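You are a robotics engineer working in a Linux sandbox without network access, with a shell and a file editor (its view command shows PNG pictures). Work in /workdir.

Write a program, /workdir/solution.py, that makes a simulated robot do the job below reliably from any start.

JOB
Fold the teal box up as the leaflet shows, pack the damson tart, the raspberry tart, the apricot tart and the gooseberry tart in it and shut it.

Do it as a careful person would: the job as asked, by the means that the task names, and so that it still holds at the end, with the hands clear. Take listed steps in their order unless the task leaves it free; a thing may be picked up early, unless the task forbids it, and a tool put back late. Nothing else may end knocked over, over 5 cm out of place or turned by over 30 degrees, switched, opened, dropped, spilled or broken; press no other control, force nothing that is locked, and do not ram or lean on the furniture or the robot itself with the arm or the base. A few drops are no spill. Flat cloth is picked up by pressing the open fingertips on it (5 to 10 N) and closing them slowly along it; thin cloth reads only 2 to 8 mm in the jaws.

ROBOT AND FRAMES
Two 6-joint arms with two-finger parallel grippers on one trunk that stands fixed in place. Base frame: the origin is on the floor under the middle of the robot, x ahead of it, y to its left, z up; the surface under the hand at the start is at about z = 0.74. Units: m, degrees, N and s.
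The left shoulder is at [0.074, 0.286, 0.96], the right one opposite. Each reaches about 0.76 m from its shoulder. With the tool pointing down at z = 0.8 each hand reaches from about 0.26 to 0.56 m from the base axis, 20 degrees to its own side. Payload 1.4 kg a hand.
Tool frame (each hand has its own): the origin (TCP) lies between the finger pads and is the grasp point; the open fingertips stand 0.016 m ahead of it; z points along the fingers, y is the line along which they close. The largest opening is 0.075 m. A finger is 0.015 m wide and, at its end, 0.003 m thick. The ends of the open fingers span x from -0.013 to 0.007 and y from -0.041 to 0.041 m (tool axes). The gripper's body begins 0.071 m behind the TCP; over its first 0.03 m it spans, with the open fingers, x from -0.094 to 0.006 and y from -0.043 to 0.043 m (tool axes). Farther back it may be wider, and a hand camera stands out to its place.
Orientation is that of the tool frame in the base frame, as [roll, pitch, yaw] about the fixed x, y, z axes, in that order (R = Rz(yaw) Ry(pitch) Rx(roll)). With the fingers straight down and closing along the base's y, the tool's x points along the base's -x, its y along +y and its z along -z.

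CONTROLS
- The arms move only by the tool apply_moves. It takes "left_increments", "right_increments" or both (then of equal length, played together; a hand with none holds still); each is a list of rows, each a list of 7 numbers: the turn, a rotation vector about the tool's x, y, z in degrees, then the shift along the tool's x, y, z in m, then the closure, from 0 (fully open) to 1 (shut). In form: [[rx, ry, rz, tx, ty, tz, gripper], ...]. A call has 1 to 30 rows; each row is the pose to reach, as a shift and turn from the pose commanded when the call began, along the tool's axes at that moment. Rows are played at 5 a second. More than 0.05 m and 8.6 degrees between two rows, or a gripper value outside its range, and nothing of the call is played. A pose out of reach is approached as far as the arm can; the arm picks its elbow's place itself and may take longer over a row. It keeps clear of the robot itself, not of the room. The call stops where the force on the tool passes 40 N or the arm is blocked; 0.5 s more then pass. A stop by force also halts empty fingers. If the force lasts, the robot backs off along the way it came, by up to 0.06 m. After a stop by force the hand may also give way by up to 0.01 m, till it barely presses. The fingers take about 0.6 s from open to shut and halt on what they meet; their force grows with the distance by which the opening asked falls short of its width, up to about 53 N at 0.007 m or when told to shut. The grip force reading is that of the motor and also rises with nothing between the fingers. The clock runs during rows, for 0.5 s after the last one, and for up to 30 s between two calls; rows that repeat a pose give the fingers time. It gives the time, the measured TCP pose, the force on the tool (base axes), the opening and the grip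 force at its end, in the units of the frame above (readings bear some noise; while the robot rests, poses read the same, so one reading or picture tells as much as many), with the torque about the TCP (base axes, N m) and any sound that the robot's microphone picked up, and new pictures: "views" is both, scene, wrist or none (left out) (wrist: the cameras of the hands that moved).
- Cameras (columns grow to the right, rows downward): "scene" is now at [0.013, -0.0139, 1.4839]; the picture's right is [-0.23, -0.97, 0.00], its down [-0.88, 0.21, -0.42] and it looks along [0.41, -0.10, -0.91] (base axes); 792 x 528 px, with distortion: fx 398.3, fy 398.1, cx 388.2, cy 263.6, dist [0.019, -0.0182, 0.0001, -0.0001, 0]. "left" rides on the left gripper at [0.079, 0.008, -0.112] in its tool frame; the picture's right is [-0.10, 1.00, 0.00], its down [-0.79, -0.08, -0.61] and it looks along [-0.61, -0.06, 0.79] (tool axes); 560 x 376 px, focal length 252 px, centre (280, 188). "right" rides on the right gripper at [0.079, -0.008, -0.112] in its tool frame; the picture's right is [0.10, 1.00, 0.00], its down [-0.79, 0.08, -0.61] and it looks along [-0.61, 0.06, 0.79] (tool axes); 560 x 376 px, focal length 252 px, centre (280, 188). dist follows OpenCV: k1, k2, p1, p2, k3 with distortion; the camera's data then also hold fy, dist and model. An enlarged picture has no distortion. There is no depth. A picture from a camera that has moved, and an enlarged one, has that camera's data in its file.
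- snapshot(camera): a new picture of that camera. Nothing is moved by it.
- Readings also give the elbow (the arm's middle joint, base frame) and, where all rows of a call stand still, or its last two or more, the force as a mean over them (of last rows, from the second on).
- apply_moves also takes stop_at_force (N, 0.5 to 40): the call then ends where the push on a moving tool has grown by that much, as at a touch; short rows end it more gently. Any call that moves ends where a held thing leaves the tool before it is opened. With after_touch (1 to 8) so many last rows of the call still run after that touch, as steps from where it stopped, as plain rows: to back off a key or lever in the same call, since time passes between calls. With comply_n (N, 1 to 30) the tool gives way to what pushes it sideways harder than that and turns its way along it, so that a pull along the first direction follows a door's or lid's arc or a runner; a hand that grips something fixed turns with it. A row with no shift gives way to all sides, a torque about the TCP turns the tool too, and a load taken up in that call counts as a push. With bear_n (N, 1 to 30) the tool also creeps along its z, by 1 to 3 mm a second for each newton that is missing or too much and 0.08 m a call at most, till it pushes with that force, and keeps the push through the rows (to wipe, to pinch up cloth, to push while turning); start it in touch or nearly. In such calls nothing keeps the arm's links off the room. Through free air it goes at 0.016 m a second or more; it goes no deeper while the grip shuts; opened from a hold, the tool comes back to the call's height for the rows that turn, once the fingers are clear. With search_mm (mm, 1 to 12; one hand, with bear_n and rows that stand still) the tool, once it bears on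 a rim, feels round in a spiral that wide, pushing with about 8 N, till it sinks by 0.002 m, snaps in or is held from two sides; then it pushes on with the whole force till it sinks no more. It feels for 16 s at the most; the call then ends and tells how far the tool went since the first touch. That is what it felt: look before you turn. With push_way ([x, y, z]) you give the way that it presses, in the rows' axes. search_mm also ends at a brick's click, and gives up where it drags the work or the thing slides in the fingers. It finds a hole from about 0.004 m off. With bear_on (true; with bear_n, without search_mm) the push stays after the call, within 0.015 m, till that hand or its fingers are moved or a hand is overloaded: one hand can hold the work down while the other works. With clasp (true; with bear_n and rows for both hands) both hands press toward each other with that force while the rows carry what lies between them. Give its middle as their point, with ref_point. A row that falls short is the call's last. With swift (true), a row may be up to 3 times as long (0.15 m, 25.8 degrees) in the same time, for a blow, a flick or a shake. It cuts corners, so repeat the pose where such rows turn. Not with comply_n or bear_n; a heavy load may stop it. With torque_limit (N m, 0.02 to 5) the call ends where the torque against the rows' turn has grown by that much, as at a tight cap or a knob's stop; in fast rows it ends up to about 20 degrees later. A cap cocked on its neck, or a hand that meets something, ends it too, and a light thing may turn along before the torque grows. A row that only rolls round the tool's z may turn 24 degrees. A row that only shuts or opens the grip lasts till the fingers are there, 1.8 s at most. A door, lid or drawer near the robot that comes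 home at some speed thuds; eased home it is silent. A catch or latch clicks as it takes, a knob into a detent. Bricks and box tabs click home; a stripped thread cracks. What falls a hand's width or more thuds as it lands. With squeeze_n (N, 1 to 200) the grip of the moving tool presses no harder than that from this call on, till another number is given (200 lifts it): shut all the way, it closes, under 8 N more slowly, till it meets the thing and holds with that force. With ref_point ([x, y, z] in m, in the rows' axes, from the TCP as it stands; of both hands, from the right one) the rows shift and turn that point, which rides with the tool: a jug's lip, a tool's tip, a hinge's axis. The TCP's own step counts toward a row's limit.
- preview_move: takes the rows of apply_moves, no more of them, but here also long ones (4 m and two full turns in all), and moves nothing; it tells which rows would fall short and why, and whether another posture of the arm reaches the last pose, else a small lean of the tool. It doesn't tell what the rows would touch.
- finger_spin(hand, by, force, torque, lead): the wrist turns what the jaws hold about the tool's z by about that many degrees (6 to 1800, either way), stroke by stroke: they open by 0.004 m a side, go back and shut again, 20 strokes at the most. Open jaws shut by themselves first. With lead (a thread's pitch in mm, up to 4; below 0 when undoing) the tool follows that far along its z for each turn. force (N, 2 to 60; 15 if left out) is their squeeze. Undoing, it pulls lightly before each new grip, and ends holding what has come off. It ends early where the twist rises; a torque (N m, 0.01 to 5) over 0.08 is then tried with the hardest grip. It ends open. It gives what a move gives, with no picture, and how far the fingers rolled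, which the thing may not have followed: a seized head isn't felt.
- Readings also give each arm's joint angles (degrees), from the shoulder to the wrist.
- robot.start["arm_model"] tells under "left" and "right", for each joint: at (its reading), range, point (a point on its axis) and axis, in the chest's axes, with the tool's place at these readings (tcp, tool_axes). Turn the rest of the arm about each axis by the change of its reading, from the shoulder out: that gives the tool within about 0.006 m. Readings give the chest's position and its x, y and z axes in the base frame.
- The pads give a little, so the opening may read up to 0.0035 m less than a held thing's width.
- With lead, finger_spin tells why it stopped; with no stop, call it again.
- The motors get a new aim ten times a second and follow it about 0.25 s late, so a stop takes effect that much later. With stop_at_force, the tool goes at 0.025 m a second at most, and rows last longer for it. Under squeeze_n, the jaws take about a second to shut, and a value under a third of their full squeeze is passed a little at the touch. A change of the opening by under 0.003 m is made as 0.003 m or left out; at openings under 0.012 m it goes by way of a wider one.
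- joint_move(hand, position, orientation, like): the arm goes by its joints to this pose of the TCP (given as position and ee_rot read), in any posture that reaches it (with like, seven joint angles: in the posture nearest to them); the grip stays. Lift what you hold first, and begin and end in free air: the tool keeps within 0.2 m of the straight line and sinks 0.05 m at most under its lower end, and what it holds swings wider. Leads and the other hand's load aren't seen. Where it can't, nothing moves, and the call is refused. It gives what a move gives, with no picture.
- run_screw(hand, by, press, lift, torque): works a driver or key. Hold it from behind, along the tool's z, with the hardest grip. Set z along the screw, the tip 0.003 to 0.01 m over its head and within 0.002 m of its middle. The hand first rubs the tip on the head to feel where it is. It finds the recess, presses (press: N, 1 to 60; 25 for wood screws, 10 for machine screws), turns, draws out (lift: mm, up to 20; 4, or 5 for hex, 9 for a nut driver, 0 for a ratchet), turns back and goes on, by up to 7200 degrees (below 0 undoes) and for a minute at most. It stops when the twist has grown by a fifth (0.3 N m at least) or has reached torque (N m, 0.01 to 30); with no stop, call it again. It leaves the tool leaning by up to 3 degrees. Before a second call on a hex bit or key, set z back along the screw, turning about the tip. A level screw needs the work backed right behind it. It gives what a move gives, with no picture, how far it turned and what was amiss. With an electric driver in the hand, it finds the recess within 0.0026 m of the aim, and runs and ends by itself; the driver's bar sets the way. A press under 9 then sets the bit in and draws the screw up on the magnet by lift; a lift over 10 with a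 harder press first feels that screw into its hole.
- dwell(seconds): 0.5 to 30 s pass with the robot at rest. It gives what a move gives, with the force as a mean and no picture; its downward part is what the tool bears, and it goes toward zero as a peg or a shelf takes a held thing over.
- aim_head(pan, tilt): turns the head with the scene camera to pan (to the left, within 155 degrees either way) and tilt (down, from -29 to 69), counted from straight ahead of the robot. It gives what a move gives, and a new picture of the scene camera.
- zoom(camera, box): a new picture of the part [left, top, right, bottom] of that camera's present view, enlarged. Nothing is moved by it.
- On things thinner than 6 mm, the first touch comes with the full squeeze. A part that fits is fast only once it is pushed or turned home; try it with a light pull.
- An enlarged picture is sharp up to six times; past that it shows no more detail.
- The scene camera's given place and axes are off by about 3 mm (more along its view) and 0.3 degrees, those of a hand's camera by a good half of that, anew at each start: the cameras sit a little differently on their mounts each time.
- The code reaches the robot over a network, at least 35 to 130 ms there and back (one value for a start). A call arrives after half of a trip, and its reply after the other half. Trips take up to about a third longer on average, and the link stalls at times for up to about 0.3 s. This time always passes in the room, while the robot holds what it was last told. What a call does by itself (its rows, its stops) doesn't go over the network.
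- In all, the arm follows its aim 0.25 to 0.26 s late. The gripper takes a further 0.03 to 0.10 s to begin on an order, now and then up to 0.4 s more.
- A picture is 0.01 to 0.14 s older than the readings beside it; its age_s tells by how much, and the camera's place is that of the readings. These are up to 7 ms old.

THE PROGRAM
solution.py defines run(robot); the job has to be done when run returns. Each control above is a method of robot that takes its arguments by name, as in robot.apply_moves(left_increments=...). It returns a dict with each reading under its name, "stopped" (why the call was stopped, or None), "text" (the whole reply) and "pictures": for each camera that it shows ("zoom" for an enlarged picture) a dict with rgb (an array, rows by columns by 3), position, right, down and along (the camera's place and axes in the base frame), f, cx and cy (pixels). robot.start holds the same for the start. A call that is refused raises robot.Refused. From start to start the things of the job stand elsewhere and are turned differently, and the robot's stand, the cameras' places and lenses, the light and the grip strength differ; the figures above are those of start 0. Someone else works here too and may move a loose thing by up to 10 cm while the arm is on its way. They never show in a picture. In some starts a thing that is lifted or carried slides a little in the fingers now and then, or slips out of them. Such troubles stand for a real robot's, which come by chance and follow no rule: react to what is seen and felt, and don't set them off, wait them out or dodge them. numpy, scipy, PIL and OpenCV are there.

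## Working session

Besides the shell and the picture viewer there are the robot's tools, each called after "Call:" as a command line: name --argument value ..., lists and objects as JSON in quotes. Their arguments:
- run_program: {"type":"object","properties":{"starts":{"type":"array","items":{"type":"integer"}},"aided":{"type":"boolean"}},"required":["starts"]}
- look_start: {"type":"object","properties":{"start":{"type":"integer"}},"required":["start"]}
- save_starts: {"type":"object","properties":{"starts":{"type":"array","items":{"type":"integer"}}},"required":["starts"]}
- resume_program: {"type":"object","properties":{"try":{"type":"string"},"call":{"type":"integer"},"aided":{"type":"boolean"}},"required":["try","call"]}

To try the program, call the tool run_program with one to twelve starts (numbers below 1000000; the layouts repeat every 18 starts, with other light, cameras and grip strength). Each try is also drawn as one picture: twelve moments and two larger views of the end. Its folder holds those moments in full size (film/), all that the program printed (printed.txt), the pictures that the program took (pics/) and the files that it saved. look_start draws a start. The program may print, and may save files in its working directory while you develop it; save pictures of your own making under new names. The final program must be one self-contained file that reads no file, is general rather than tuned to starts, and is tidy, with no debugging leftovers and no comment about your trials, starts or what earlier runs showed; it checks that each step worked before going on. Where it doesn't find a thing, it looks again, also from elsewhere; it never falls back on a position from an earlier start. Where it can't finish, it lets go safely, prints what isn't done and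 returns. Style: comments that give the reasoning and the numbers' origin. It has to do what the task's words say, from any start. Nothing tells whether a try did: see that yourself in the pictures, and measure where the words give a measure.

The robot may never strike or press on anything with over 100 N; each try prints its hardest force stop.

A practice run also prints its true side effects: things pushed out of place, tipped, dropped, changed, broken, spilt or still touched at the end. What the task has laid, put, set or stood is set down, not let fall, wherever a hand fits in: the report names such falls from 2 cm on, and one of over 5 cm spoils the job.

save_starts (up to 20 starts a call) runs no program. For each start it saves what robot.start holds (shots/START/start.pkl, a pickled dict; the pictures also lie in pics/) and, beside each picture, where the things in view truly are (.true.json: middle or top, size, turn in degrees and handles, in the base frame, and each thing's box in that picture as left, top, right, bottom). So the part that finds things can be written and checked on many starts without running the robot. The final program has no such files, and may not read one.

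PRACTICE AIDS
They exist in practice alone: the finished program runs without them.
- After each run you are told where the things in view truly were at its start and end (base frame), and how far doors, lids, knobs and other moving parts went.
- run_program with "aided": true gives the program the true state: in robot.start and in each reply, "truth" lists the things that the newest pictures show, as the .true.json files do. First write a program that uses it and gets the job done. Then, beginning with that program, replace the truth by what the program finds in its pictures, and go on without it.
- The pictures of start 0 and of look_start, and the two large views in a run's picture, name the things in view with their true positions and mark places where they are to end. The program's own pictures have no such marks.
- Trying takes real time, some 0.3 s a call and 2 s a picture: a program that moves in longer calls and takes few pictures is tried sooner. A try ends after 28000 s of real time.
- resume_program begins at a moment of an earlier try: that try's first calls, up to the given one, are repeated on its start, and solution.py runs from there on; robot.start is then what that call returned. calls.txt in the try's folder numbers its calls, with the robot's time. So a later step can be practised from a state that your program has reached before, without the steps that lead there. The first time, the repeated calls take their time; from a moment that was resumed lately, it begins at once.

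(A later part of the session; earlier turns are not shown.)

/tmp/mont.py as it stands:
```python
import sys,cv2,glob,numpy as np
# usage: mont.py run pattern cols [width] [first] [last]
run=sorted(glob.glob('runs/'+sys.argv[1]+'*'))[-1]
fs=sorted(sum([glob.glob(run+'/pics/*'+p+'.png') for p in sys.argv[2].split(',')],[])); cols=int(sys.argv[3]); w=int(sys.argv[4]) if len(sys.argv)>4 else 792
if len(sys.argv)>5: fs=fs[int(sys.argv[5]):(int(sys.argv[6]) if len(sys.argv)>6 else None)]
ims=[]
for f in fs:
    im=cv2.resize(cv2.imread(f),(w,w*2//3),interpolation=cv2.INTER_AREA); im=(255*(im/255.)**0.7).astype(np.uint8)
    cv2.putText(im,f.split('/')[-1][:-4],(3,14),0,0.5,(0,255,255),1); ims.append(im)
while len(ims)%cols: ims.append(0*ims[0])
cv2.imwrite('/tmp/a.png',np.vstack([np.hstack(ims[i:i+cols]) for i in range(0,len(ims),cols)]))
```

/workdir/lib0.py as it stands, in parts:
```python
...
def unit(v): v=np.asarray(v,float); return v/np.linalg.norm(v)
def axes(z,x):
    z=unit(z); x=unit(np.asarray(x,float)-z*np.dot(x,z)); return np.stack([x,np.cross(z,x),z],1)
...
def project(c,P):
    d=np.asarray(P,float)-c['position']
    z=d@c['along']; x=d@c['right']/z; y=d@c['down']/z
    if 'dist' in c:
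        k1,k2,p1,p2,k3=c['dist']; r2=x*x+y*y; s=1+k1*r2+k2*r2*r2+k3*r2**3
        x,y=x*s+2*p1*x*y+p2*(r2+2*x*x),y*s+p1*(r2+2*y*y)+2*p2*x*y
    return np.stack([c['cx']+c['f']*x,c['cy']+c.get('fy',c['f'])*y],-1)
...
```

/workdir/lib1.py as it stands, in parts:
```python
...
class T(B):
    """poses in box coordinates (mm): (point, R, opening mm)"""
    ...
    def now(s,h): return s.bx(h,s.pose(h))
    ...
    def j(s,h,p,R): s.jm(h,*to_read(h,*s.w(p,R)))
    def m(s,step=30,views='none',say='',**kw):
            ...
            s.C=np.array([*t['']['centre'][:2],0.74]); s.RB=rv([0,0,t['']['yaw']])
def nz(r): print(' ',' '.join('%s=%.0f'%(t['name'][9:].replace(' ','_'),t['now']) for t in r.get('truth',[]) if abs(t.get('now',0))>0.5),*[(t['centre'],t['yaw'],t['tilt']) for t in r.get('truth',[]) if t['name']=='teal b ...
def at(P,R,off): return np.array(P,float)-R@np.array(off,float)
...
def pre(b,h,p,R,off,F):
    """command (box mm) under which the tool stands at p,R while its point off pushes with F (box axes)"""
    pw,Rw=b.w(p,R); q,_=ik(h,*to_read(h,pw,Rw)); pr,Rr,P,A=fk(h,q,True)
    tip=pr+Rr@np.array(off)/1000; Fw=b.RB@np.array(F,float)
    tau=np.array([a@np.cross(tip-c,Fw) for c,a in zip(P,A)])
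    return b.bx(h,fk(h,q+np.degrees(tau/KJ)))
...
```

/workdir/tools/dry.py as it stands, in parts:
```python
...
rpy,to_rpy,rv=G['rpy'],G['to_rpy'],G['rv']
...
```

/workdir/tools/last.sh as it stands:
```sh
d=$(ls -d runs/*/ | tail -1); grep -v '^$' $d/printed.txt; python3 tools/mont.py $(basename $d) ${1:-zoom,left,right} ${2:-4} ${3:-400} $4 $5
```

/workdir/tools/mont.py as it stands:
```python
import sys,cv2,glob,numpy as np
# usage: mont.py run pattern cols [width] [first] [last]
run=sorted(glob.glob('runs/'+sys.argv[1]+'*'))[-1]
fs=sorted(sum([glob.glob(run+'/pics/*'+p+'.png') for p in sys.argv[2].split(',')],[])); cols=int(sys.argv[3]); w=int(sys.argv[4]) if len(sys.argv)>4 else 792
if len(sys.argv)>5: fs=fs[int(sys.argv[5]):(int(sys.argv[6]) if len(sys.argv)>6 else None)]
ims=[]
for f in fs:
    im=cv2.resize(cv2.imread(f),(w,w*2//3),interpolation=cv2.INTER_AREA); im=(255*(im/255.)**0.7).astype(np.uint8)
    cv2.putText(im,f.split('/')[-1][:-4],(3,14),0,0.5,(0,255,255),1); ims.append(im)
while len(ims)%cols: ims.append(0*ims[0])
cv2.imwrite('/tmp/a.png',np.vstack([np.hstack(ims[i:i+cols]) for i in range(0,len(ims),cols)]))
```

```bash
cd /workdir && sh tools/last.sh left 2 500 2>&1 | tail -60
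```

```text
 l t9 [-101.4   55.9   34.6] e [-0.  -0.8  1.3] [ 0.2 -0.   0. ] F [-1.  0.  4.] o74.9   r t9 [ 27.7 -54.6  30.5] e [0.3 2.7 1.9] [ 0.2 -0.2 -0. ] F [-0.  0.  2.] o0.0     ([0.435, 0.058, 0.741], 6.0, 0)
[ -7.4  -8.1 -18. ]
 l t12 [-101.6   56.8   24.9] e [-0.3  0.2  3.6] [ 0.2 -0.   0.1] F [-1.  1. 10.] o74.9   r t12 [ 23.7 -60.3  16. ] e [ 3.8  5.1 15.4] [ 1.2 -1.  -0.2] F [-4. -1. 22.] o0.0     ([0.435, 0.058, 0.741], 6.0, 0)
([-129, 0, -2], 6) l t13 [-99.   57.9  23.1] e [-9.6  3.1  1.8] [1.  2.3 0.4] F [-5.  1. 14.] o74.9     ([0.435, 0.058, 0.741], 6.0, 0)
([-129, 0, -2], 14) l t14 [-97.3  58.   22. ] e [-15.9   5.6   0.8] [1.2 4.  0.6] F [-7.  2. 12.] o74.9     ([0.435, 0.058, 0.741], 6.0, 0)
([-129, 0, -1], 20) l t16 [-95.2  58.4  21.6] e [-19.9   7.8  -0.6] [1.4 5.2 0.9] F [-8.  4.  7.] o74.9     ([0.435, 0.058, 0.741], 6.0, 0)
([-129, 0, 1], 20) l t17 [-92.   57.8  22.6] e [-16.7   7.1  -1.7] [1.4 4.4 0.8] F [-6.  1.  3.] o74.9     ([0.435, 0.058, 0.741], 6.0, 0)
([-129, 0, 3], 20) l t17 [-91.8  57.7  22.9] e [-16.4   7.1  -3.3] [1.3 4.4 0.8] F [-3. -1. -1.] o74.9     ([0.435, 0.058, 0.741], 5.0, 0)
([-129, 0, 6], 20) l t18 [-91.7  57.2  25.2] e [-16.4   6.6  -4. ] [1.2 4.3 0.7] F [-2. -1. -2.] o74.9    left_side=2 ([0.435, 0.058, 0.741], 5.0, 0)
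([-129, 0, 9], 20) l t19 [-91.6  57.3  27.5] e [-16.3   6.7  -4.8] [1.2 4.2 0.7] F [-4.  1. -4.] o74.9    left_side=5 ([0.435, 0.058, 0.741], 5.0, 0)
([-128.0, 0.0, 14.0], 20) l t20 [-78.3  53.1  34.4] e [-4.1  2.5 -2.8] [0.5 1.1 0.3] F [ 0. -1. -3.] o74.9    left_side=1 ([0.435, 0.058, 0.741], 5.0, 0)
([-126.0, 0.0, 19.0], 16) l t21 [-76.9  51.1  40.8] e [-0.6 -0.7 -2. ] [-0.1  0.3  0.2] F [-1. -0. -1.] o74.9    left_side=1 ([0.435, 0.058, 0.741], 5.0, 0)
([-123.0, 0.0, 25.0], 12) l t23 [-77.8  51.6  47.5] e [-0.4 -1.4 -1.3] [-0.1  0.2  0.1] F [ 2. -2. -2.] o74.9    left_side=1 ([0.435, 0.058, 0.741], 5.0, 0)
([-115.0, 0.0, 35.0], 8) l t24 [-74.1  53.3  57. ] e [-0.4 -0.9 -1.7] [-0.   0.3  0.1] F [-1. -1. -2.] o74.9    left_side=1 ([0.435, 0.058, 0.741], 5.0, 0)
back l t26 [-106.9   56.5   58.4] e [-0.5 -0.2  0.1] [ 0.3  0.1 -0.2] F [ 2. -2. -1.] o74.9  back r t26 [ 23.9 -60.3  16.1] e [ 4.   5.2 15.5] [ 1.2 -1.  -0.2] F [-1. -2. 21.] o0.0    left_side=1 ([0.435, 0.058, 0.741], 5.0, 0)
```

```bash
cd /workdir && python3 - <<'E'
s=open('lib1.py').read()
s=s.replace("""'%s=%.0f'%(t['name'][9:].replace(' ','_'),t['now']) for t in r.get('truth',[]) if abs(t.get('now',0))>0.5),*[(t['centre'],t['yaw'],t['tilt']) for t in r.get('truth',[]) if t['name']=='teal box'])""","""'%s=%.1f'%(t['name'][9:].replace(' ','_'),t['now']) for t in r.get('truth',[]) if abs(t.get('now',0))>0.5),*['%.0f %.0f %.0f y%.0f t%.0f'%(*(np.array(t['centre'])*1000),t['yaw'],t['tilt']) for t in r.get('truth',[]) if t['name']=='teal box'])""")
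open('lib1.py','w').write(s)
E
cat > exp.py <<'E'
def arc(r,a,hx=-81.5): return np.array([hx-r*np.cos(np.radians(a)),0,1.5+r*np.sin(np.radians(a))])
def main(robot):
    b=T(robot,[.435,.0583,.74],5.62)
    Rr=axes([0.17,0.15,-1],[-1,-0.9,0]); offr=[0,0,16]; pr=at([25,-55,3],Rr,offr)
    R0=axes([0,-0.1,-1],[0,1,0]); R=rv([0,-11,0])@R0
    sg=np.sign(-R[0,1]); off=[5,37.5*sg,16]
    p=at([-133,60,0],R,off)
    b.j('right',pr+50*Z,Rr); b.j('left',p+[-20,60,60],R); b.m(left=[(p+10*Z,R,75)]*2,right=[(pr+10*Z,Rr,0)]*3)
    H=pre(b,'right',pr,Rr,offr,[0,0,-20]); print(H[0]-pr)
    b.m(right=[H]*2,left=[(p-1*Z,R)]*2,step=3)
    def L(P,d):
        Q=rv([-0.08*d,-11-0.27*d,0])@R0; return (at(np.array(P)+[d,60-0.35*d,0],Q,off),Q)
    for P,d in [([-129,0,0],14),([-129,0,1],26),([-129,0,3],34)]+[(arc(48,a)+2*Z,34) for a in (2,4,6,8,10,12,14,17,20)]+[(arc(48,25),30),(arc(48,30),24),(arc(48,45),14)]:
        b.m(left=[L(P,d)],say=str((np.round(P).tolist(),d)),step=3,views='wrist' if P[2]>30 else 'none')
    b.m(left=[L([-140,0,35],0)]*3,right=[H],say='back',views='wrist')
E
cat lib0.py lib1.py exp.py > solution.py && python3 tools/dry.py
```

```text
dry ok
```

Call:
resume_program --try "003_start2" --call 2 --aided true

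```text
start 2: the program ran to its end; ended at 29 s after 20 calls; force stops 0; side effects: sr box is still touched; picture: runs/023_start2/film.png
truly, at the start (base frame, m): teal box middle [0.435, 0.058, 0.741], turned 6.0 degrees; damson tart middle [0.435, -0.321, 0.761], turned -39.0 degrees; teal box inside top [0.435, 0.06, 0.743], turned 6.0 degrees; raspberry tart middle [0.501, -0.374, 0.761], turned -16.0 degrees; apricot tart middle [0.492, -0.251, 0.761], turned 7.0 degrees; gooseberry tart middle [0.557, -0.304, 0.761], turned 30.0 degrees; teal box left side middle [0.33, 0.048, 0.741], turned to 0.0 degrees (shut 90.0, open 0.0); teal box left front ear middle [0.341, -0.064, 0.741], turned to -0.0 degrees (shut 90.0, open 0.0); teal box left back ear middle [0.319, 0.158, 0.741], turned to 0.0 degrees (shut 90.0, open 0.0); teal box front wall middle [0.446, -0.052, 0.741], turned to -0.0 degrees (shut 90.0, open 0.0); teal box back wall middle [0.424, 0.169, 0.741], turned to -0.0 degrees (shut 90.0, open 0.0); cooling board middle [0.496, -0.312, 0.746], turned -39.0 degrees; teal box wall top middle [0.448, -0.079, 0.741], turned to -0.0 degrees (shut 90.0, open 0.0); teal box inner wall middle [0.451, -0.106, 0.741], turned to 0.0 degrees (shut 90.0, open 0.0); teal box left lid wing middle [0.319, 0.268, 0.741], turned to 0.0 degrees (shut 90.0, open 0.0); teal box right side middle [0.54, 0.069, 0.741], turned to 0.0 degrees (shut 90.0, open 0.0)
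truly, at the end (base frame, m): teal box middle [0.438, 0.059, 0.741], turned 4.0 degrees; teal box inside top [0.437, 0.06, 0.743], turned 4.0 degrees; raspberry tart middle [0.501, -0.374, 0.761], turned -16.0 degrees; teal box front wall middle [0.446, -0.052, 0.742], turned to 0.0 degrees (shut 90.0, open 0.0); teal box left side middle [0.332, 0.051, 0.742], turned to 0.3 degrees (shut 90.0, open 0.0); teal box left back ear middle [0.324, 0.161, 0.742], turned to 0.0 degrees (shut 90.0, open 0.0); teal box wall top middle [0.448, -0.079, 0.742], turned to -0.0 degrees (shut 90.0, open 0.0); teal box right front ear middle [0.551, -0.045, 0.742], turned to 0.0 degrees (shut 90.0, open 0.0); teal box right side middle [0.543, 0.067, 0.742], turned to 0.0 degrees (shut 90.0, open 0.0); teal box inner wall middle [0.45, -0.106, 0.742], turned to -0.0 degrees (shut 90.0, open 0.0); teal box back wall middle [0.429, 0.169, 0.742], turned to 0.0 degrees (shut 90.0, open 0.0); teal box left front ear middle [0.341, -0.061, 0.742], turned to 0.0 degrees (shut 90.0, open 0.0); teal box left lid wing middle [0.325, 0.27, 0.742], turned to 0.0 degrees (shut 90.0, open 0.0); teal box right back ear middle [0.534, 0.177, 0.742], turned to 0.0 degrees (shut 90.0, open 0.0); teal box lid middle [0.421, 0.274, 0.742], turned to -0.0 degrees (shut 90.0, open 0.0); teal box right lid wing middle [0.516, 0.285, 0.742], turned to 0.0 degrees (shut 90.0, open 0.0)
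truly, parts that move: teal box left side turns from 90 (shut) to 0 (open) degrees: 0 at the start, 0 to 7.7 on the way, 0.3 at the end; teal box left front ear turns from 90 (shut) to 0 (open) degrees: -0 at the start, -0 to -0 on the way, 0 at the end; teal box left back ear turns from 90 (shut) to 0 (open) degrees: 0 at the start, 0 to 0 on the way, 0 at the end; teal box front wall turns from 90 (shut) to 0 (open) degrees: -0 at the start, -0 to -0 on the way, 0 at the end; teal box back wall turns from 90 (shut) to 0 (open) degrees: -0 at the start, -0 to -0 on the way, 0 at the end; teal box wall top turns from 90 (shut) to 0 (open) degrees: -0 at the start, -0 to -0 on the way, -0 at the end; teal box inner wall turns from 90 (shut) to 0 (open) degrees: 0 at the start, 0 to 0 on the way, -0 at the end; teal box left lid wing turns from 90 (shut) to 0 (open) degrees: 0 at the start, 0 to 0 on the way, 0 at the end
0, 15.0], 34) l t23 [-90.7  58.3  33.3] e [-26.2  12.6 -10.3] [2.3 6.9 0.2] F [-6.  1. -4.] o74.9    left_side=5.8 437 59 741 y5 t0
([-127.0, 0.0, 18.0], 34) l t24 [-89.9  58.3  35.3] e [-26.   12.5 -10.7] [2.4 6.9 0.2] F [-5.  1. -4.] o74.9    left_side=7.7 437 59 741 y5 t0
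([-127.0, 0.0, 20.0], 34) l t24 [-66.4  46.5  46.9] e [-3.3  0.7 -1.5] [ 0.3  0.9 -0.1] F [ 1. -3. -2.] o74.9     438 59 741 y4 t0
([-125.0, 0.0, 22.0], 30) l t25 [-65.7  46.1  49.6] e [-0.7 -0.9 -0.1] [-0.2 -0.2 -0.1] F [ 1. -4. -1.] o74.9     438 59 741 y4 t0
([-123.0, 0.0, 25.0], 24) l t26 [-68.4  49.3  51.7] e [-0.2  0.3 -0.8] [ 0.2 -0.1 -0.1] F [-1.  0. -1.] o74.9     438 59 741 y4 t0
([-115.0, 0.0, 35.0], 14) l t28 [-70.1  53.1  59.8] e [-0.8  1.  -1.1] [0.  0.  0.2] F [-3.  2.  0.] o74.9     438 59 741 y4 t0
back l t29 [-105.8   56.4   58.1] e [ 0.5 -0.3 -0.1] [ 0.1 -0.1 -0.2] F [ 3. -2. -1.] o74.9  back r t29 [ 18.7 -61.8  13.9] e [ 6.4  6.5 18.8] [ 1.5 -1.5 -0.2] F [-2. -0. 26.] o0.0     438 59 741 y4 t0
```

```bash
cd /workdir && sh tools/last.sh left 2 500 2>&1 | tail -60
```

```text
 l t9 [-99.2  55.5  34.8] e [ 0.1 -1.1  1.5] [ 0.1 -0.   0.1] F [-1.  1.  4.] o74.9   r t9 [ 21.9 -55.2  29.2] e [-0.5  2.2  0.6] [-0.2  0.1  0.2] F [-4. -2.  0.] o0.0     435 58 741 y6 t0
[-10.  -11.  -23.4]
 l t12 [-99.3  56.5  25.1] e [ 0.  -0.1  2.9] [ 0.1 -0.1  0.2] F [-0. -1.  6.] o74.9   r t12 [ 17.4 -61.7  14. ] e [ 5.1  6.6 18.9] [ 1.6 -1.2 -0.1] F [-1.  1. 26.] o0.0     435 58 741 y6 t0
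([-129, 0, 0], 14) l t14 [-97.4  57.6  24.9] e [-14.5   5.5  -0.6] [1.2 3.7 0.4] F [-4. -2. 13.] o74.9     435 58 741 y6 t0
([-129, 0, 1], 26) l t16 [-96.5  57.9  25.3] e [-24.1   9.6  -3. ] [1.9 6.4 0.5] F [-8.  1. 15.] o74.9     435 58 741 y6 t0
([-129, 0, 3], 34) l t17 [-96.1  58.1  26. ] e [-30.7  12.3  -5.5] [2.1 8.1 0.5] F [-8. -2. 15.] o74.9     435 58 741 y6 t0
([-129.0, 0.0, 5.0], 34) l t18 [-96.1  58.   26.3] e [-30.1  12.2  -7.4] [2.  8.1 0.5] F [-9. -2. 11.] o74.9     435 58 741 y6 t0
([-129.0, 0.0, 7.0], 34) l t18 [-92.7  57.9  27.4] e [-26.9  12.1  -8. ] [2.  7.2 0.5] F [-4. -2.  3.] o74.9     436 58 741 y5 t0
([-129.0, 0.0, 9.0], 34) l t19 [-92.5  57.8  27.7] e [-26.7  12.   -9.3] [2.  7.2 0.4] F [-5.  0. -1.] o74.9     436 58 741 y5 t0
([-129.0, 0.0, 10.0], 34) l t20 [-92.1  57.7  28.7] e [-26.5  11.9 -10. ] [2.  7.1 0.4] F [-4. -2. -4.] o74.9    left_side=0.7 436 58 741 y5 t0
([-129.0, 0.0, 12.0], 34) l t21 [-90.9  58.5  29.6] e [-25.6  12.7 -10.7] [2.2 7.  0.2] F [-6.  1. -2.] o74.9    left_side=1.8 437 59 741 y5 t0
([-128.0, 0.0, 13.0], 34) l t22 [-90.9  58.3  31.3] e [-26.   12.5 -10.7] [2.3 6.9 0.2] F [-7.  1. -4.] o74.9    left_side=3.8 437 59 741 y5 t0
([-128.0, 0.0, 15.0], 34) l t23 [-90.7  58.3  33.3] e [-26.2  12.6 -10.3] [2.3 6.9 0.2] F [-6.  1. -4.] o74.9    left_side=5.8 437 59 741 y5 t0
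([-127.0, 0.0, 18.0], 34) l t24 [-89.9  58.3  35.3] e [-26.   12.5 -10.7] [2.4 6.9 0.2] F [-5.  1. -4.] o74.9    left_side=7.7 437 59 741 y5 t0
([-127.0, 0.0, 20.0], 34) l t24 [-66.4  46.5  46.9] e [-3.3  0.7 -1.5] [ 0.3  0.9 -0.1] F [ 1. -3. -2.] o74.9     438 59 741 y4 t0
([-125.0, 0.0, 22.0], 30) l t25 [-65.7  46.1  49.6] e [-0.7 -0.9 -0.1] [-0.2 -0.2 -0.1] F [ 1. -4. -1.] o74.9     438 59 741 y4 t0
([-123.0, 0.0, 25.0], 24) l t26 [-68.4  49.3  51.7] e [-0.2  0.3 -0.8] [ 0.2 -0.1 -0.1] F [-1.  0. -1.] o74.9     438 59 741 y4 t0
([-115.0, 0.0, 35.0], 14) l t28 [-70.1  53.1  59.8] e [-0.8  1.  -1.1] [0.  0.  0.2] F [-3.  2.  0.] o74.9     438 59 741 y4 t0
back l t29 [-105.8   56.4   58.1] e [ 0.5 -0.3 -0.1] [ 0.1 -0.1 -0.2] F [ 3. -2. -1.] o74.9  back r t29 [ 18.7 -61.8  13.9] e [ 6.4  6.5 18.8] [ 1.5 -1.5 -0.2] F [-2. -0. 26.] o0.0     438 59 741 y4 t0
```

```bash
cd /workdir && cat >> lib1.py <<'E'
def tipzoom(b,h,off,w=72):
    s=1 if h=='left' else -1
    c=dict(position=np.array([79,8*s,-112.]),right=unit([-0.10*s,1,0]),down=unit([-0.79,-0.08*s,-0.61]),along=unit([-0.61,-0.06*s,0.79]),f=252,cx=280,cy=188)
    u,v=project(c,off); return b.r.zoom(camera=h,box=[int(u-w/2),int(v-w/3),int(u+w/2),int(v+w/3)])
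def tip(b,h,off):
    p,R=b.now(h); return p+R@np.array(off,float)
E
cat > exp.py <<'E'
def arc(r,a,hx=-81.5): return np.array([hx-r*np.cos(np.radians(a)),0,1.5+r*np.sin(np.radians(a))])
def main(robot):
    b=T(robot,[.435,.0583,.74],5.62)
    Rr=axes([0.17,0.15,-1],[-1,-0.9,0]); offr=[0,0,16]; pr=at([25,-55,3],Rr,offr)
    R0=axes([0,0,-1],[0,1,0]); R=rv([0,-9,0])@R0
    sg=np.sign(-R[0,1]); off=[0,37.5*sg,16]
    p=at([-133,60,0],R,off)
    b.j('right',pr+50*Z,Rr); b.j('left',p+[-20,60,60],R); b.m(left=[(p+10*Z,R,75)]*2,right=[(pr+10*Z,Rr,0)]*3)
    H=pre(b,'right',pr,Rr,offr,[0,0,-20])
    b.m(right=[H]*2,left=[(p-1*Z,R)]*2,step=3)
    def L(P,d):
        Q=rv([0,-9-0.27*d,0])@R0; return (at(np.array(P)+[d,60,0],Q,off),Q)
    for P,d in [([-129,0,2],20),([-129,0,4],22),([-129,0,6],22)]+[(arc(48,a)+2*Z,22) for a in (6,9,12,15,18,21)]+[(arc(48,30),18),(arc(48,45),14)]:
        b.m(left=[L(P,d)],say=str((np.round(P).tolist(),d)),step=3); print(tip(b,'left',off)); tipzoom(b,'left',off)
    b.m(left=[L([-140,0,35],0)]*3,right=[H],say='back'); tipzoom(b,'left',off)
E
cat lib0.py lib1.py exp.py > solution.py && python3 tools/dry.py
```

```text
dry ok
```

Call:
resume_program --try "003_start2" --call 2 --aided true

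```text
start 2: the program ran to its end; ended at 27 s after 28 calls; force stops 0; side effects: sr box is still touched; picture: runs/024_start2/film.png
truly, at the start (base frame, m): teal box middle [0.435, 0.058, 0.741], turned 6.0 degrees; damson tart middle [0.435, -0.321, 0.761], turned -39.0 degrees; teal box inside top [0.435, 0.06, 0.743], turned 6.0 degrees; raspberry tart middle [0.501, -0.374, 0.761], turned -16.0 degrees; apricot tart middle [0.492, -0.251, 0.761], turned 7.0 degrees; gooseberry tart middle [0.557, -0.304, 0.761], turned 30.0 degrees; teal box left side middle [0.33, 0.048, 0.741], turned to 0.0 degrees (shut 90.0, open 0.0); teal box left front ear middle [0.341, -0.064, 0.741], turned to -0.0 degrees (shut 90.0, open 0.0); teal box left back ear middle [0.319, 0.158, 0.741], turned to 0.0 degrees (shut 90.0, open 0.0); teal box front wall middle [0.446, -0.052, 0.741], turned to -0.0 degrees (shut 90.0, open 0.0); teal box back wall middle [0.424, 0.169, 0.741], turned to -0.0 degrees (shut 90.0, open 0.0); cooling board middle [0.496, -0.312, 0.746], turned -39.0 degrees; teal box wall top middle [0.448, -0.079, 0.741], turned to -0.0 degrees (shut 90.0, open 0.0); teal box inner wall middle [0.451, -0.106, 0.741], turned to 0.0 degrees (shut 90.0, open 0.0); teal box left lid wing middle [0.319, 0.268, 0.741], turned to 0.0 degrees (shut 90.0, open 0.0); teal box right side middle [0.54, 0.069, 0.741], turned to 0.0 degrees (shut 90.0, open 0.0)
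truly, at the end (base frame, m): teal box middle [0.436, 0.059, 0.741], turned 5.0 degrees; damson tart middle [0.435, -0.321, 0.761], turned -39.0 degrees; teal box inside top [0.436, 0.06, 0.743], turned 5.0 degrees; raspberry tart middle [0.501, -0.374, 0.761], turned -16.0 degrees; apricot tart middle [0.492, -0.251, 0.761], turned 7.0 degrees; gooseberry tart middle [0.557, -0.304, 0.761], turned 30.0 degrees; teal box front wall middle [0.446, -0.052, 0.742], turned to 0.0 degrees (shut 90.0, open 0.0); teal box left back ear middle [0.321, 0.159, 0.742], turned to 0.0 degrees (shut 90.0, open 0.0); teal box left side middle [0.331, 0.05, 0.742], turned to 0.4 degrees (shut 90.0, open 0.0); teal box wall top middle [0.448, -0.079, 0.742], turned to -0.0 degrees (shut 90.0, open 0.0); teal box right front ear middle [0.551, -0.044, 0.742], turned to 0.0 degrees (shut 90.0, open 0.0); teal box right side middle [0.541, 0.068, 0.742], turned to 0.0 degrees (shut 90.0, open 0.0); teal box inner wall middle [0.45, -0.106, 0.742], turned to -0.0 degrees (shut 90.0, open 0.0); teal box back wall middle [0.426, 0.169, 0.741], turned to 0.0 degrees (shut 90.0, open 0.0); teal box left front ear middle [0.341, -0.062, 0.742], turned to 0.0 degrees (shut 90.0, open 0.0); teal box left lid wing middle [0.322, 0.269, 0.742], turned to 0.0 degrees (shut 90.0, open 0.0)
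truly, parts that move: teal box left side turns from 90 (shut) to 0 (open) degrees: 0 at the start, 0 to 5.3 on the way, 0.4 at the end; teal box left front ear turns from 90 (shut) to 0 (open) degrees: -0 at the start, -0 to -0 on the way, 0 at the end; teal box left back ear turns from 90 (shut) to 0 (open) degrees: 0 at the start, 0 to 0 on the way, 0 at the end; teal box front wall turns from 90 (shut) to 0 (open) degrees: -0 at the start, -0 to -0 on the way, 0 at the end; teal box back wall turns from 90 (shut) to 0 (open) degrees: -0 at the start, -0 to -0 on the way, 0 at the end; teal box wall top turns from 90 (shut) to 0 (open) degrees: -0 at the start, -0 to -0 on the way, -0 at the end; teal box inner wall turns from 90 (shut) to 0 (open) degrees: 0 at the start, 0 to 0 on the way, -0 at the end; teal box left lid wing turns from 90 (shut) to 0 (open) degrees: 0 at the start, 0 to 0 on the way, 0 at the end
 t0
[-112.1   61.4   12.4]
([-128.0, 0.0, 16.0], 22) l t20 [-76.   58.8  39.4] e [-2.2 -1.2 -1.6] [-0.1  0.5  0.4] F [-0. -1. -2.] o74.9     436 59 741 y5 t0
[-108.3   58.5   14.6]
([-127.0, 0.0, 18.0], 22) l t21 [-73.8  59.   41.7] e [-0.8 -1.  -1.8] [-0.1  0.5  0.2] F [-0.  0. -2.] o74.9     436 59 741 y5 t0
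[-106.1   58.8   16.8]
([-126.0, 0.0, 21.0], 22) l t22 [-73.6  59.   44.8] e [-1.4 -1.  -1.1] [-0.1  0.5  0.1] F [ 0. -1. -3.] o74.9     436 59 741 y5 t0
[-105.9   58.9   19.9]
([-123.0, 0.0, 25.0], 18) l t24 [-72.5  59.5  48.3] e [-0.1 -0.5 -1.7] [-0.  -0.2  0.3] F [-1. -1. -1.] o74.9     436 59 741 y5 t0
[-105.    59.4   23.7]
([-115.0, 0.0, 35.0], 14) l t25 [-68.7  59.2  58.4] e [-0.3 -0.8 -0.9] [ 0.1 -0.2  0.1] F [-0. -0. -1.] o74.9     436 59 741 y5 t0
[-101.6   59.2   34.4]
back l t27 [-104.    58.9   56.9] e [ 1.5 -1.1  0.2] [ 0.2 -0.1  0. ] F [ 1. -2. -1.] o74.9  back r t27 [ 17.8 -61.9  14.4] e [ 5.5  6.4 19.3] [ 1.4 -1.4 -0.2] F [-1. -0. 25.] o0.0     436 59 741 y5 t0
```

```bash
cd /workdir && sh tools/last.sh zoom 4 450 -12 2>&1 | tail -60
```

```text
 l t9 [-98.1  58.3  33.5] e [ 0.4 -1.7  1.9] [-0.   0.1 -0.3] F [-2.  4.  2.] o74.9   r t9 [ 22.7 -54.9  30.3] e [0.3 2.5 1.7] [ 0.3 -0.2  0.1] F [0. 1. 1.] o0.0     435 58 741 y6 t0
 l t12 [-98.9  59.7  23.4] e [-0.4 -0.3  2.7] [ 0.2  0.2 -0.2] F [-0. -0.  3.] o74.9   r t12 [ 17.5 -62.   14.5] e [ 5.2  6.3 19.3] [ 1.5 -1.3 -0.2] F [-2. -0. 26.] o0.0     435 58 741 y6 t0
([-129, 0, 2], 20) l t14 [-93.6  62.3  24.2] e [-16.9   2.3  -2.6] [0.2 4.6 0.2] F [-8.  0.  6.] o74.9     435 58 741 y6 t0
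[-127.8   62.3    2. ]
([-129, 0, 4], 22) l t16 [-93.1  62.8  24.3] e [-18.2   2.8  -4.9] [0.1 5.1 0.4] F [-6.  0.  1.] o74.9     435 58 741 y5 t0
[-127.4   62.6    2.1]
([-129, 0, 6], 22) l t16 [-92.2  63.   25.5] e [-17.3   3.   -5.6] [0.2 5.1 0.5] F [-6.  1. -2.] o74.9    left_side=0.8 435 59 741 y5 t0
[-126.4   62.8    3.3]
([-129.0, 0.0, 9.0], 22) l t18 [-92.   62.9  27.7] e [-16.9   2.9  -6. ] [0.2 5.  0.5] F [-4. -1. -3.] o74.9    left_side=2.9 436 59 741 y5 t0
[-126.2   62.6    5.5]
([-129.0, 0.0, 11.0], 22) l t18 [-91.9  62.9  29.8] e [-17.1   2.9  -6.3] [0.2 5.  0.5] F [-4. -0. -4.] o74.9    left_side=5.3 436 59 741 y5 t0
[-126.1   62.7    7.6]
([-128.0, 0.0, 13.0], 22) l t19 [-79.3  61.5  36.7] e [-5.   1.5 -1.9] [0.3 1.4 0.5] F [-1. -0. -3.] o74.9     436 59 741 y5 t0
[-112.1   61.4   12.4]
([-128.0, 0.0, 16.0], 22) l t20 [-76.   58.8  39.4] e [-2.2 -1.2 -1.6] [-0.1  0.5  0.4] F [-0. -1. -2.] o74.9     436 59 741 y5 t0
[-108.3   58.5   14.6]
([-127.0, 0.0, 18.0], 22) l t21 [-73.8  59.   41.7] e [-0.8 -1.  -1.8] [-0.1  0.5  0.2] F [-0.  0. -2.] o74.9     436 59 741 y5 t0
[-106.1   58.8   16.8]
([-126.0, 0.0, 21.0], 22) l t22 [-73.6  59.   44.8] e [-1.4 -1.  -1.1] [-0.1  0.5  0.1] F [ 0. -1. -3.] o74.9     436 59 741 y5 t0
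[-105.9   58.9   19.9]
([-123.0, 0.0, 25.0], 18) l t24 [-72.5  59.5  48.3] e [-0.1 -0.5 -1.7] [-0.  -0.2  0.3] F [-1. -1. -1.] o74.9     436 59 741 y5 t0
[-105.    59.4   23.7]
([-115.0, 0.0, 35.0], 14) l t25 [-68.7  59.2  58.4] e [-0.3 -0.8 -0.9] [ 0.1 -0.2  0.1] F [-0. -0. -1.] o74.9     436 59 741 y5 t0
[-101.6   59.2   34.4]
back l t27 [-104.    58.9   56.9] e [ 1.5 -1.1  0.2] [ 0.2 -0.1  0. ] F [ 1. -2. -1.] o74.9  back r t27 [ 17.8 -61.9  14.4] e [ 5.5  6.4 19.3] [ 1.4 -1.4 -0.2] F [-1. -0. 25.] o0.0     436 59 741 y5 t0
```

View /tmp/a.png

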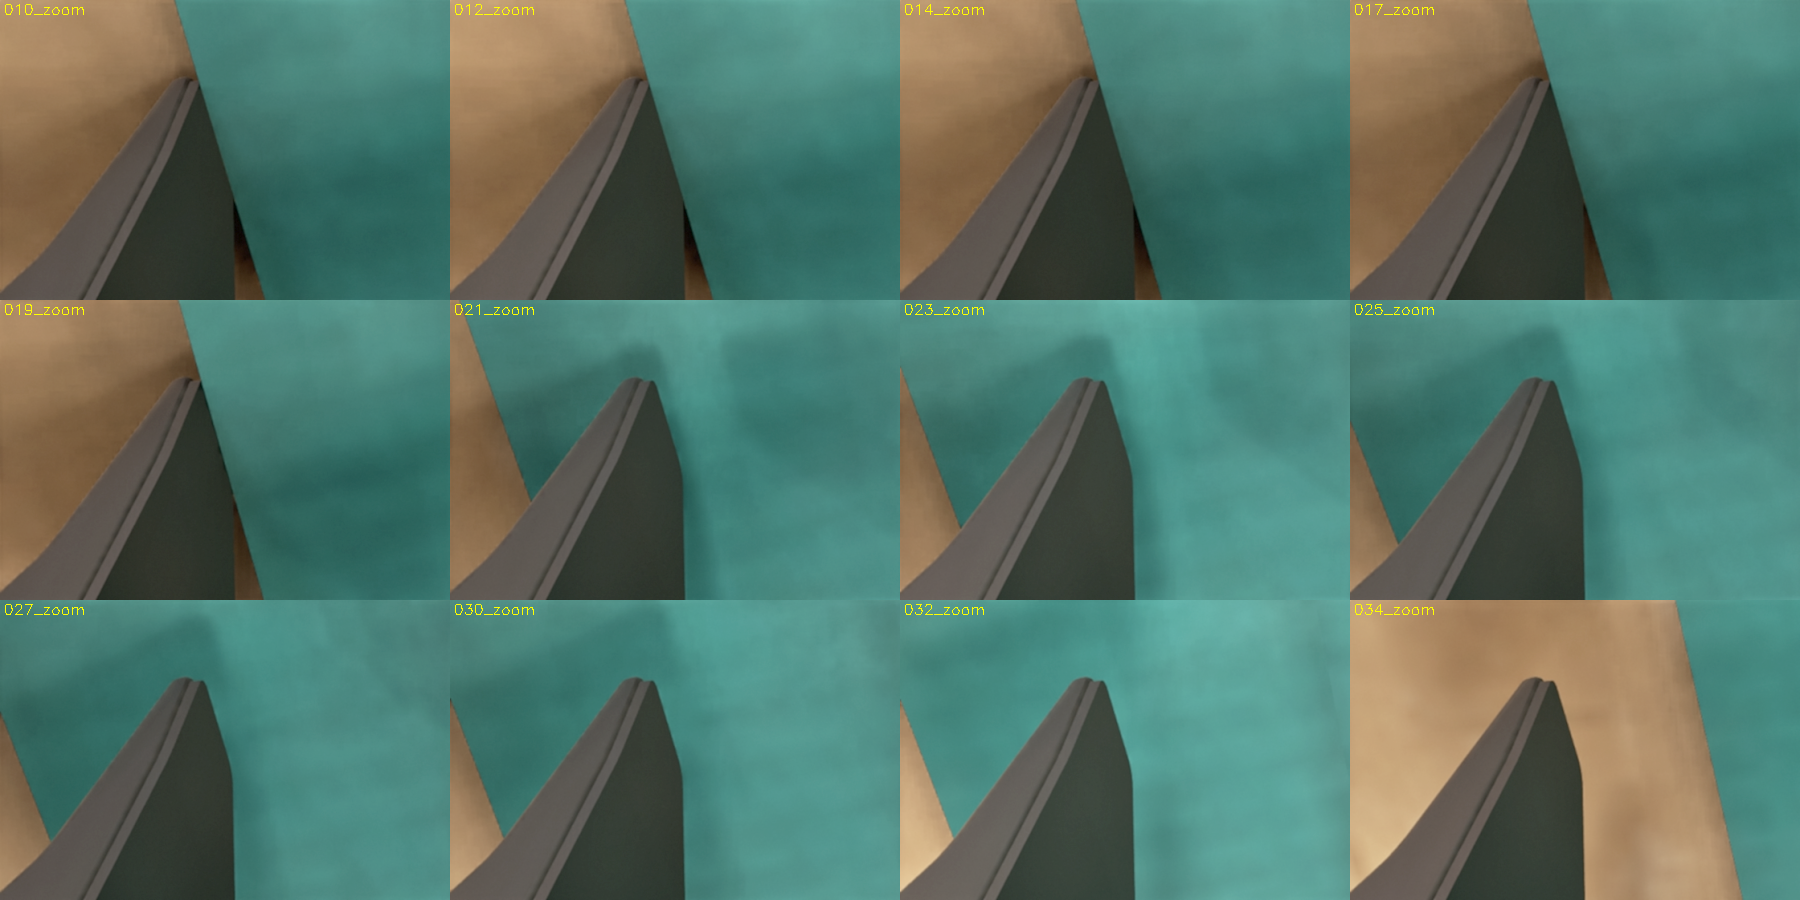

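```bash
cd /workdir
sed -n '/^def run/,$p' runs/013_start2/solution.py; grep -v '^$' runs/013_start2/printed.txt | cut -c1-150; python3 tools/mont.py 013 left,zoom 3 500
```

```text
def run(robot):
    b=T(robot,[.435,.0583,.74],5.62)
    R0=axes([0,-0.35,-1],[0,1,0])       # tool y = +X
    sy=1
    pose=lambda a,o,dz=0,dx=0:(at([-72+dx,0,3+dz],rv([0,a,0])@R0,[6,sy*o/2,16]),rv([0,a,0])@R0,o)
    p,R,o=pose(0,67)
    b.m(left=[(p+12*Z,R,o)]*4)
    q=b.touch('left'); dz=q[2]-p[2]; print('dz',dz)
    b.m(left=[pose(-0.8,67,dz-4.5)]*2,views='wrist')
    p,R,o=pose(-0.8,57.7,dz-4.5)
    b.m(left=[(p,R,0)]*6,squeeze_n=3,views='wrist'); print(b.last['left_gripper_force'])
    for a in (2,5,8,12,20,30,40):
        p,R,o=pose(a,57.7,dz-4.5)
        b.m(left=[(p,R,0)],views='wrist' if a in(8,20,40) else 'none')
    b.m(left=[(p,R,75)]*3)
    b.m(left=[(p+R@[0,0,-50],R,75)],views='wrist')
    print('\n'*1500)
 l t9 [-105.3    0.1   34.4] e [0.2 0.5 2.3] [ 0.  -0.1  0.1] F [-1.  0.  2.] o66.6     ([0.435, 0.058, 0.741], 6.0, 0)
touch l t11 [-105.9    0.3   23.7] e [0. 0. 0.] [0. 0. 0.] F [ 1. -2.  3.] o66.6 in row 7 (left hand): the force on the tool changed     ([0.435, 0.05
dz 3.6286380254989545
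 l t12 [-106.3    0.7   22.2] e [-0.6  1.   3.4] [0.  0.5 0.1] F [-1.  1. 14.] o66.2     ([0.435, 0.058, 0.741], 6.0, 0)
 l t14 [-101.9    0.3   22.2] e [-0.9  0.7  3.4] [ 0.4  0.3 -0.1] F [-4.  4. 14.] o48.3     ([0.435, 0.058, 0.741], 6.0, 0)
3.0
 l t15 [-97.7  -1.5  23. ] e [ 2.5 -1.1  2.8] [-0.1 -0.9 -0. ] F [-3.  3.  9.] o35.2     ([0.435, 0.058, 0.741], 6.0, 0)
 l t17 [-92.3  -3.7  24.1] e [ 7.  -3.3  2.4] [-0.6 -1.6 -0.1] F [-0. -0.  4.] o7.4     ([0.43, 0.056, 0.741], 5.0, 0)
 l t18 [-96.5  -1.9  23.9] e [ 1.7 -1.5  0.9] [-0.4 -0.2 -0.4] F [-4.  2.  2.] o0.0     ([0.429, 0.055, 0.742], 5.0, 0)
 l t19 [-94.8  -1.8  25.3] e [ 1.8 -1.4  0.4] [-0.4 -0.2 -0.1] F [-4.  3.  2.] o0.0     ([0.429, 0.055, 0.742], 5.0, 0)
 l t20 [-92.7  -0.8  28.4] e [ 0.5 -0.4  0.3] [-0.2 -0.2 -0.4] F [-5.  2.  2.] o0.0     ([0.429, 0.055, 0.742], 5.0, 0)
 l t20 [-88.4  -1.3  32.2] e [ 0.1 -0.9  0.9] [-0.3 -0.1  0. ] F [-6.  3.  2.] o0.0     ([0.429, 0.055, 0.742], 5.0, 0)
 l t22 [-83.2  -2.1  33.7] e [-0.1 -1.7 -0. ] [ 0.  -0.3  0. ] F [-7.  4.  2.] o0.0     ([0.429, 0.055, 0.742], 5.0, 0)
 l t23 [-89.8  -2.   41.5] e [-6.7 -1.7  7.7] [0.  2.4 0.7] F [ 4. -2.  5.] o74.6     ([0.429, 0.055, 0.741], 5.0, 0)
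 l t24 [-52.9  15.3  71.6] e [-0.1 -0.8  1.6] [-0.4 -0.1 -0.3] F [-6.  3.  1.] o74.9     ([0.43, 0.056, 0.742], 5.0, 0)
```

View /tmp/a.png

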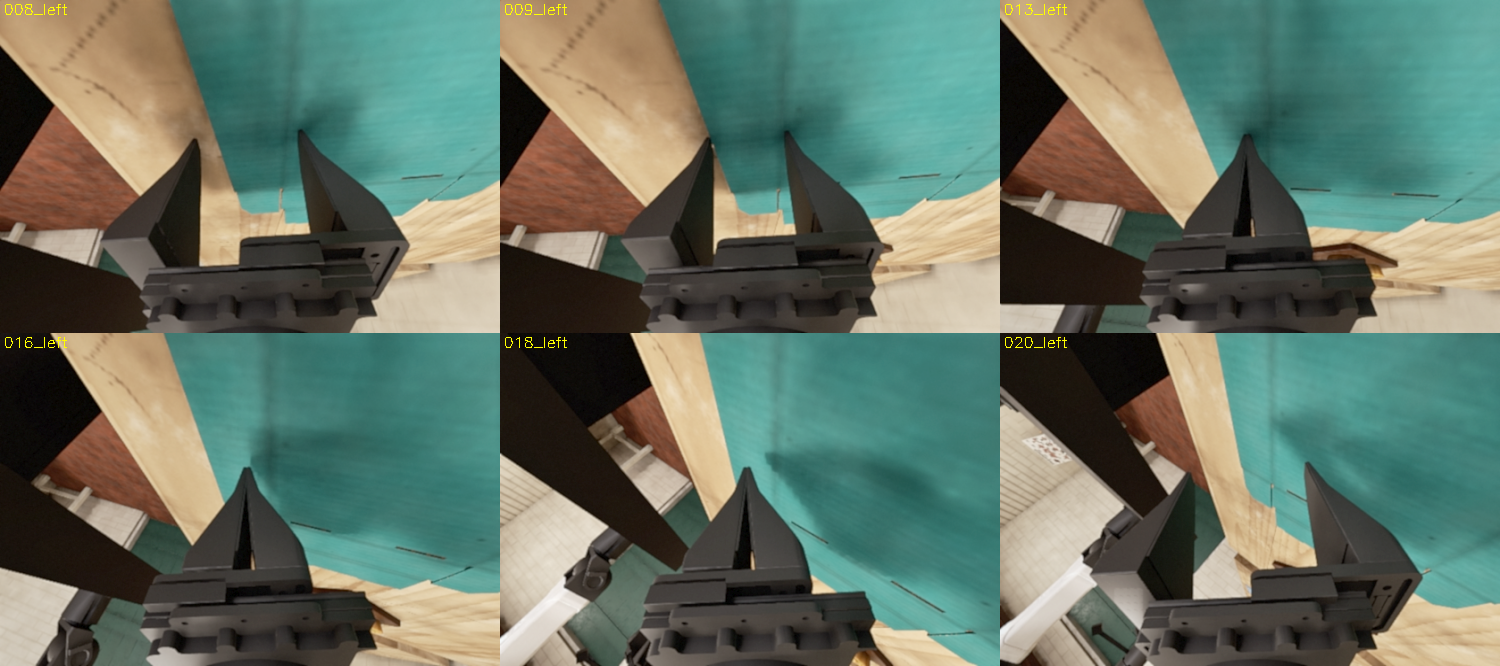

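```bash
cd /workdir && cat > exp.py <<'E'
def main(robot):
    b=T(robot,[.435,.0583,.74],5.62)
    R0=axes([0,0,-1],[0,1,0])       # tool y = +X
    def pose(a,o,x,N,dz=0):
        R=rv([0,a,0])@R0; off=[0,o/2,16]; p=at([x,20,3+1.5+dz],R,off)
        return (*pre(b,'left',p,R,off,[0,0,-N]),o)
    b.j('left',*pose(-2.4,74,-61,0,60)[:2])
    b.m(left=[pose(-2.4,74,-61,0,10)]*3)
    def show(o):
        print(tip(b,'left',[0,b.last['left_opening']*500,16]),tip(b,'left',[0,-b.last['left_opening']*500,16]),b.last['left_gripper_force']); tipzoom(b,'left',[0,0,16],200)
    for a,o,x,N in ((-2.4,74,-61,8),(-2.4,74,-61,18),(-2.4,70,-61,18),(-2.4,66,-63,18),(0,63,-66,18),(4,63,-66,18),(8,60,-69,18),(14,60,-69,18),(20,57,-71,18),(28,54,-73,18),(36,54,-73,18)):
        b.m(left=[pose(a,o,x,N)]*2,step=4,say=str((a,o))); show(o)
    b.m(left=[pose(36,75,-73,5)]*3); show(0)
    b.m(left=[pose(36,75,-73,0,30)]*3); show(0)
E
cat lib0.py lib1.py exp.py > solution.py && python3 tools/dry.py
```

```text
dry ok
```

Call:
resume_program --try "003_start2" --call 2 --aided true

```text
start 2: the program ran to its end; ended at 26 s after 28 calls; force stops 0; side effects: none; picture: runs/025_start2/film.png
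truly, at the start (base frame, m): teal box middle [0.435, 0.058, 0.741], turned 6.0 degrees; damson tart middle [0.435, -0.321, 0.761], turned -39.0 degrees; teal box inside top [0.435, 0.06, 0.743], turned 6.0 degrees; raspberry tart middle [0.501, -0.374, 0.761], turned -16.0 degrees; apricot tart middle [0.492, -0.251, 0.761], turned 7.0 degrees; gooseberry tart middle [0.557, -0.304, 0.761], turned 30.0 degrees; teal box left side middle [0.33, 0.048, 0.741], turned to 0.0 degrees (shut 90.0, open 0.0); teal box left front ear middle [0.341, -0.064, 0.741], turned to -0.0 degrees (shut 90.0, open 0.0); teal box left back ear middle [0.319, 0.158, 0.741], turned to 0.0 degrees (shut 90.0, open 0.0); teal box front wall middle [0.446, -0.052, 0.741], turned to -0.0 degrees (shut 90.0, open 0.0); teal box back wall middle [0.424, 0.169, 0.741], turned to -0.0 degrees (shut 90.0, open 0.0); cooling board middle [0.496, -0.312, 0.746], turned -39.0 degrees; teal box wall top middle [0.448, -0.079, 0.741], turned to -0.0 degrees (shut 90.0, open 0.0); teal box inner wall middle [0.451, -0.106, 0.741], turned to 0.0 degrees (shut 90.0, open 0.0); teal box left lid wing middle [0.319, 0.268, 0.741], turned to 0.0 degrees (shut 90.0, open 0.0); teal box right side middle [0.54, 0.069, 0.741], turned to 0.0 degrees (shut 90.0, open 0.0)
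truly, at the end (base frame, m): teal box middle [0.432, 0.059, 0.742], turned 5.0 degrees; damson tart middle [0.435, -0.321, 0.761], turned -39.0 degrees; teal box inside top [0.432, 0.061, 0.743], turned 5.0 degrees; raspberry tart middle [0.501, -0.374, 0.761], turned -16.0 degrees; apricot tart middle [0.492, -0.251, 0.761], turned 7.0 degrees; gooseberry tart middle [0.557, -0.304, 0.761], turned 30.0 degrees; teal box left side middle [0.327, 0.049, 0.743], turned to 4.0 degrees (shut 90.0, open 0.0); teal box left back ear middle [0.317, 0.159, 0.743], turned to 0.0 degrees (shut 90.0, open 0.0); teal box back wall middle [0.422, 0.169, 0.742], turned to 0.0 degrees (shut 90.0, open 0.0); teal box left front ear middle [0.337, -0.063, 0.743], turned to 0.0 degrees (shut 90.0, open 0.0); teal box front wall middle [0.442, -0.051, 0.742], turned to 0.0 degrees (shut 90.0, open 0.0); teal box wall top middle [0.445, -0.079, 0.742], turned to -0.0 degrees (shut 90.0, open 0.0); teal box right side middle [0.537, 0.069, 0.742], turned to 0.0 degrees (shut 90.0, open 0.0); teal box left lid wing middle [0.316, 0.269, 0.742], turned to 0.0 degrees (shut 90.0, open 0.0); teal box inner wall middle [0.447, -0.106, 0.742], turned to -0.0 degrees (shut 90.0, open 0.0); teal box lid middle [0.412, 0.274, 0.742], turned to -0.0 degrees (shut 90.0, open 0.0)
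truly, parts that move: teal box left side turns from 90 (shut) to 0 (open) degrees: 0 at the start, 0 to 20.6 on the way, 4 at the end; teal box left front ear turns from 90 (shut) to 0 (open) degrees: -0 at the start, -0 to -0 on the way, 0 at the end; teal box left back ear turns from 90 (shut) to 0 (open) degrees: 0 at the start, 0 to 0 on the way, 0 at the end; teal box front wall turns from 90 (shut) to 0 (open) degrees: -0 at the start, -0 to -0 on the way, 0 at the end; teal box back wall turns from 90 (shut) to 0 (open) degrees: -0 at the start, -0 to -0 on the way, 0 at the end; teal box wall top turns from 90 (shut) to 0 (open) degrees: -0 at the start, -0 to -0 on the way, -0 at the end; teal box inner wall turns from 90 (shut) to 0 (open) degrees: 0 at the start, 0 to 0 on the way, -0 at the end; teal box left lid wing turns from 90 (shut) to 0 (open) degrees: 0 at the start, 0 to 0 on the way, 0 at the end
.4  25. ] e [ 4.   2.7 10.9] [ 1.6 -1.5  0.4] F [-2.  0. 20.] o62.4    left_side=20.6 434 58 741 y5 t0
[-66.8  21.6   2.2] [-127.4   21.6   16.8] 10.6
(20, 57) l t20 [-91.1  21.2  26.8] e [-1.3  3.2 12.6] [ 1.7 -0.2  0.8] F [-0. -1. 20.] o58.2    left_side=4.0 436 58 741 y6 t0
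[-68.9  21.3   2.1] [-123.8   21.4   21.3] 0.1
(28, 54) l t21 [-85.7  21.3  28.4] e [-5.6  3.9 16.1] [2.  1.  1.3] F [ 0. -1. 21.] o54.7    left_side=4.0 435 58 741 y6 t0
[-68.4  21.3   1.8] [-117.3   21.7   26.3] 0.1
(36, 54) l t23 [-81.3  21.4  30.2] e [-10.1   4.3  21.1] [2.3 2.8 1.6] F [ 0. -1. 21.] o54.4    left_side=4.0 435 58 741 y6 t0
[-68.1  21.1   1.5] [-112.8   22.    32.5] 0.0
 l t25 [-93.9  21.5  39.9] e [-3.4  2.3  7. ] [1.1 1.1 0.3] F [-2.  3.  4.] o74.6    left_side=4.0 432 59 741 y5 t0
[-73.2  21.6   5. ] [-133.4   21.7   48.9] 0.0
 l t26 [-94.9  21.5  67.4] e [-0.9  1.5 -2.1] [ 0.1 -0.2  0. ] F [ 3. -2. -1.] o74.9    left_side=4.0 432 59 742 y5 t0
[-73.9  21.6  32.5] [-134.6   21.5   76.3] 0.0
```

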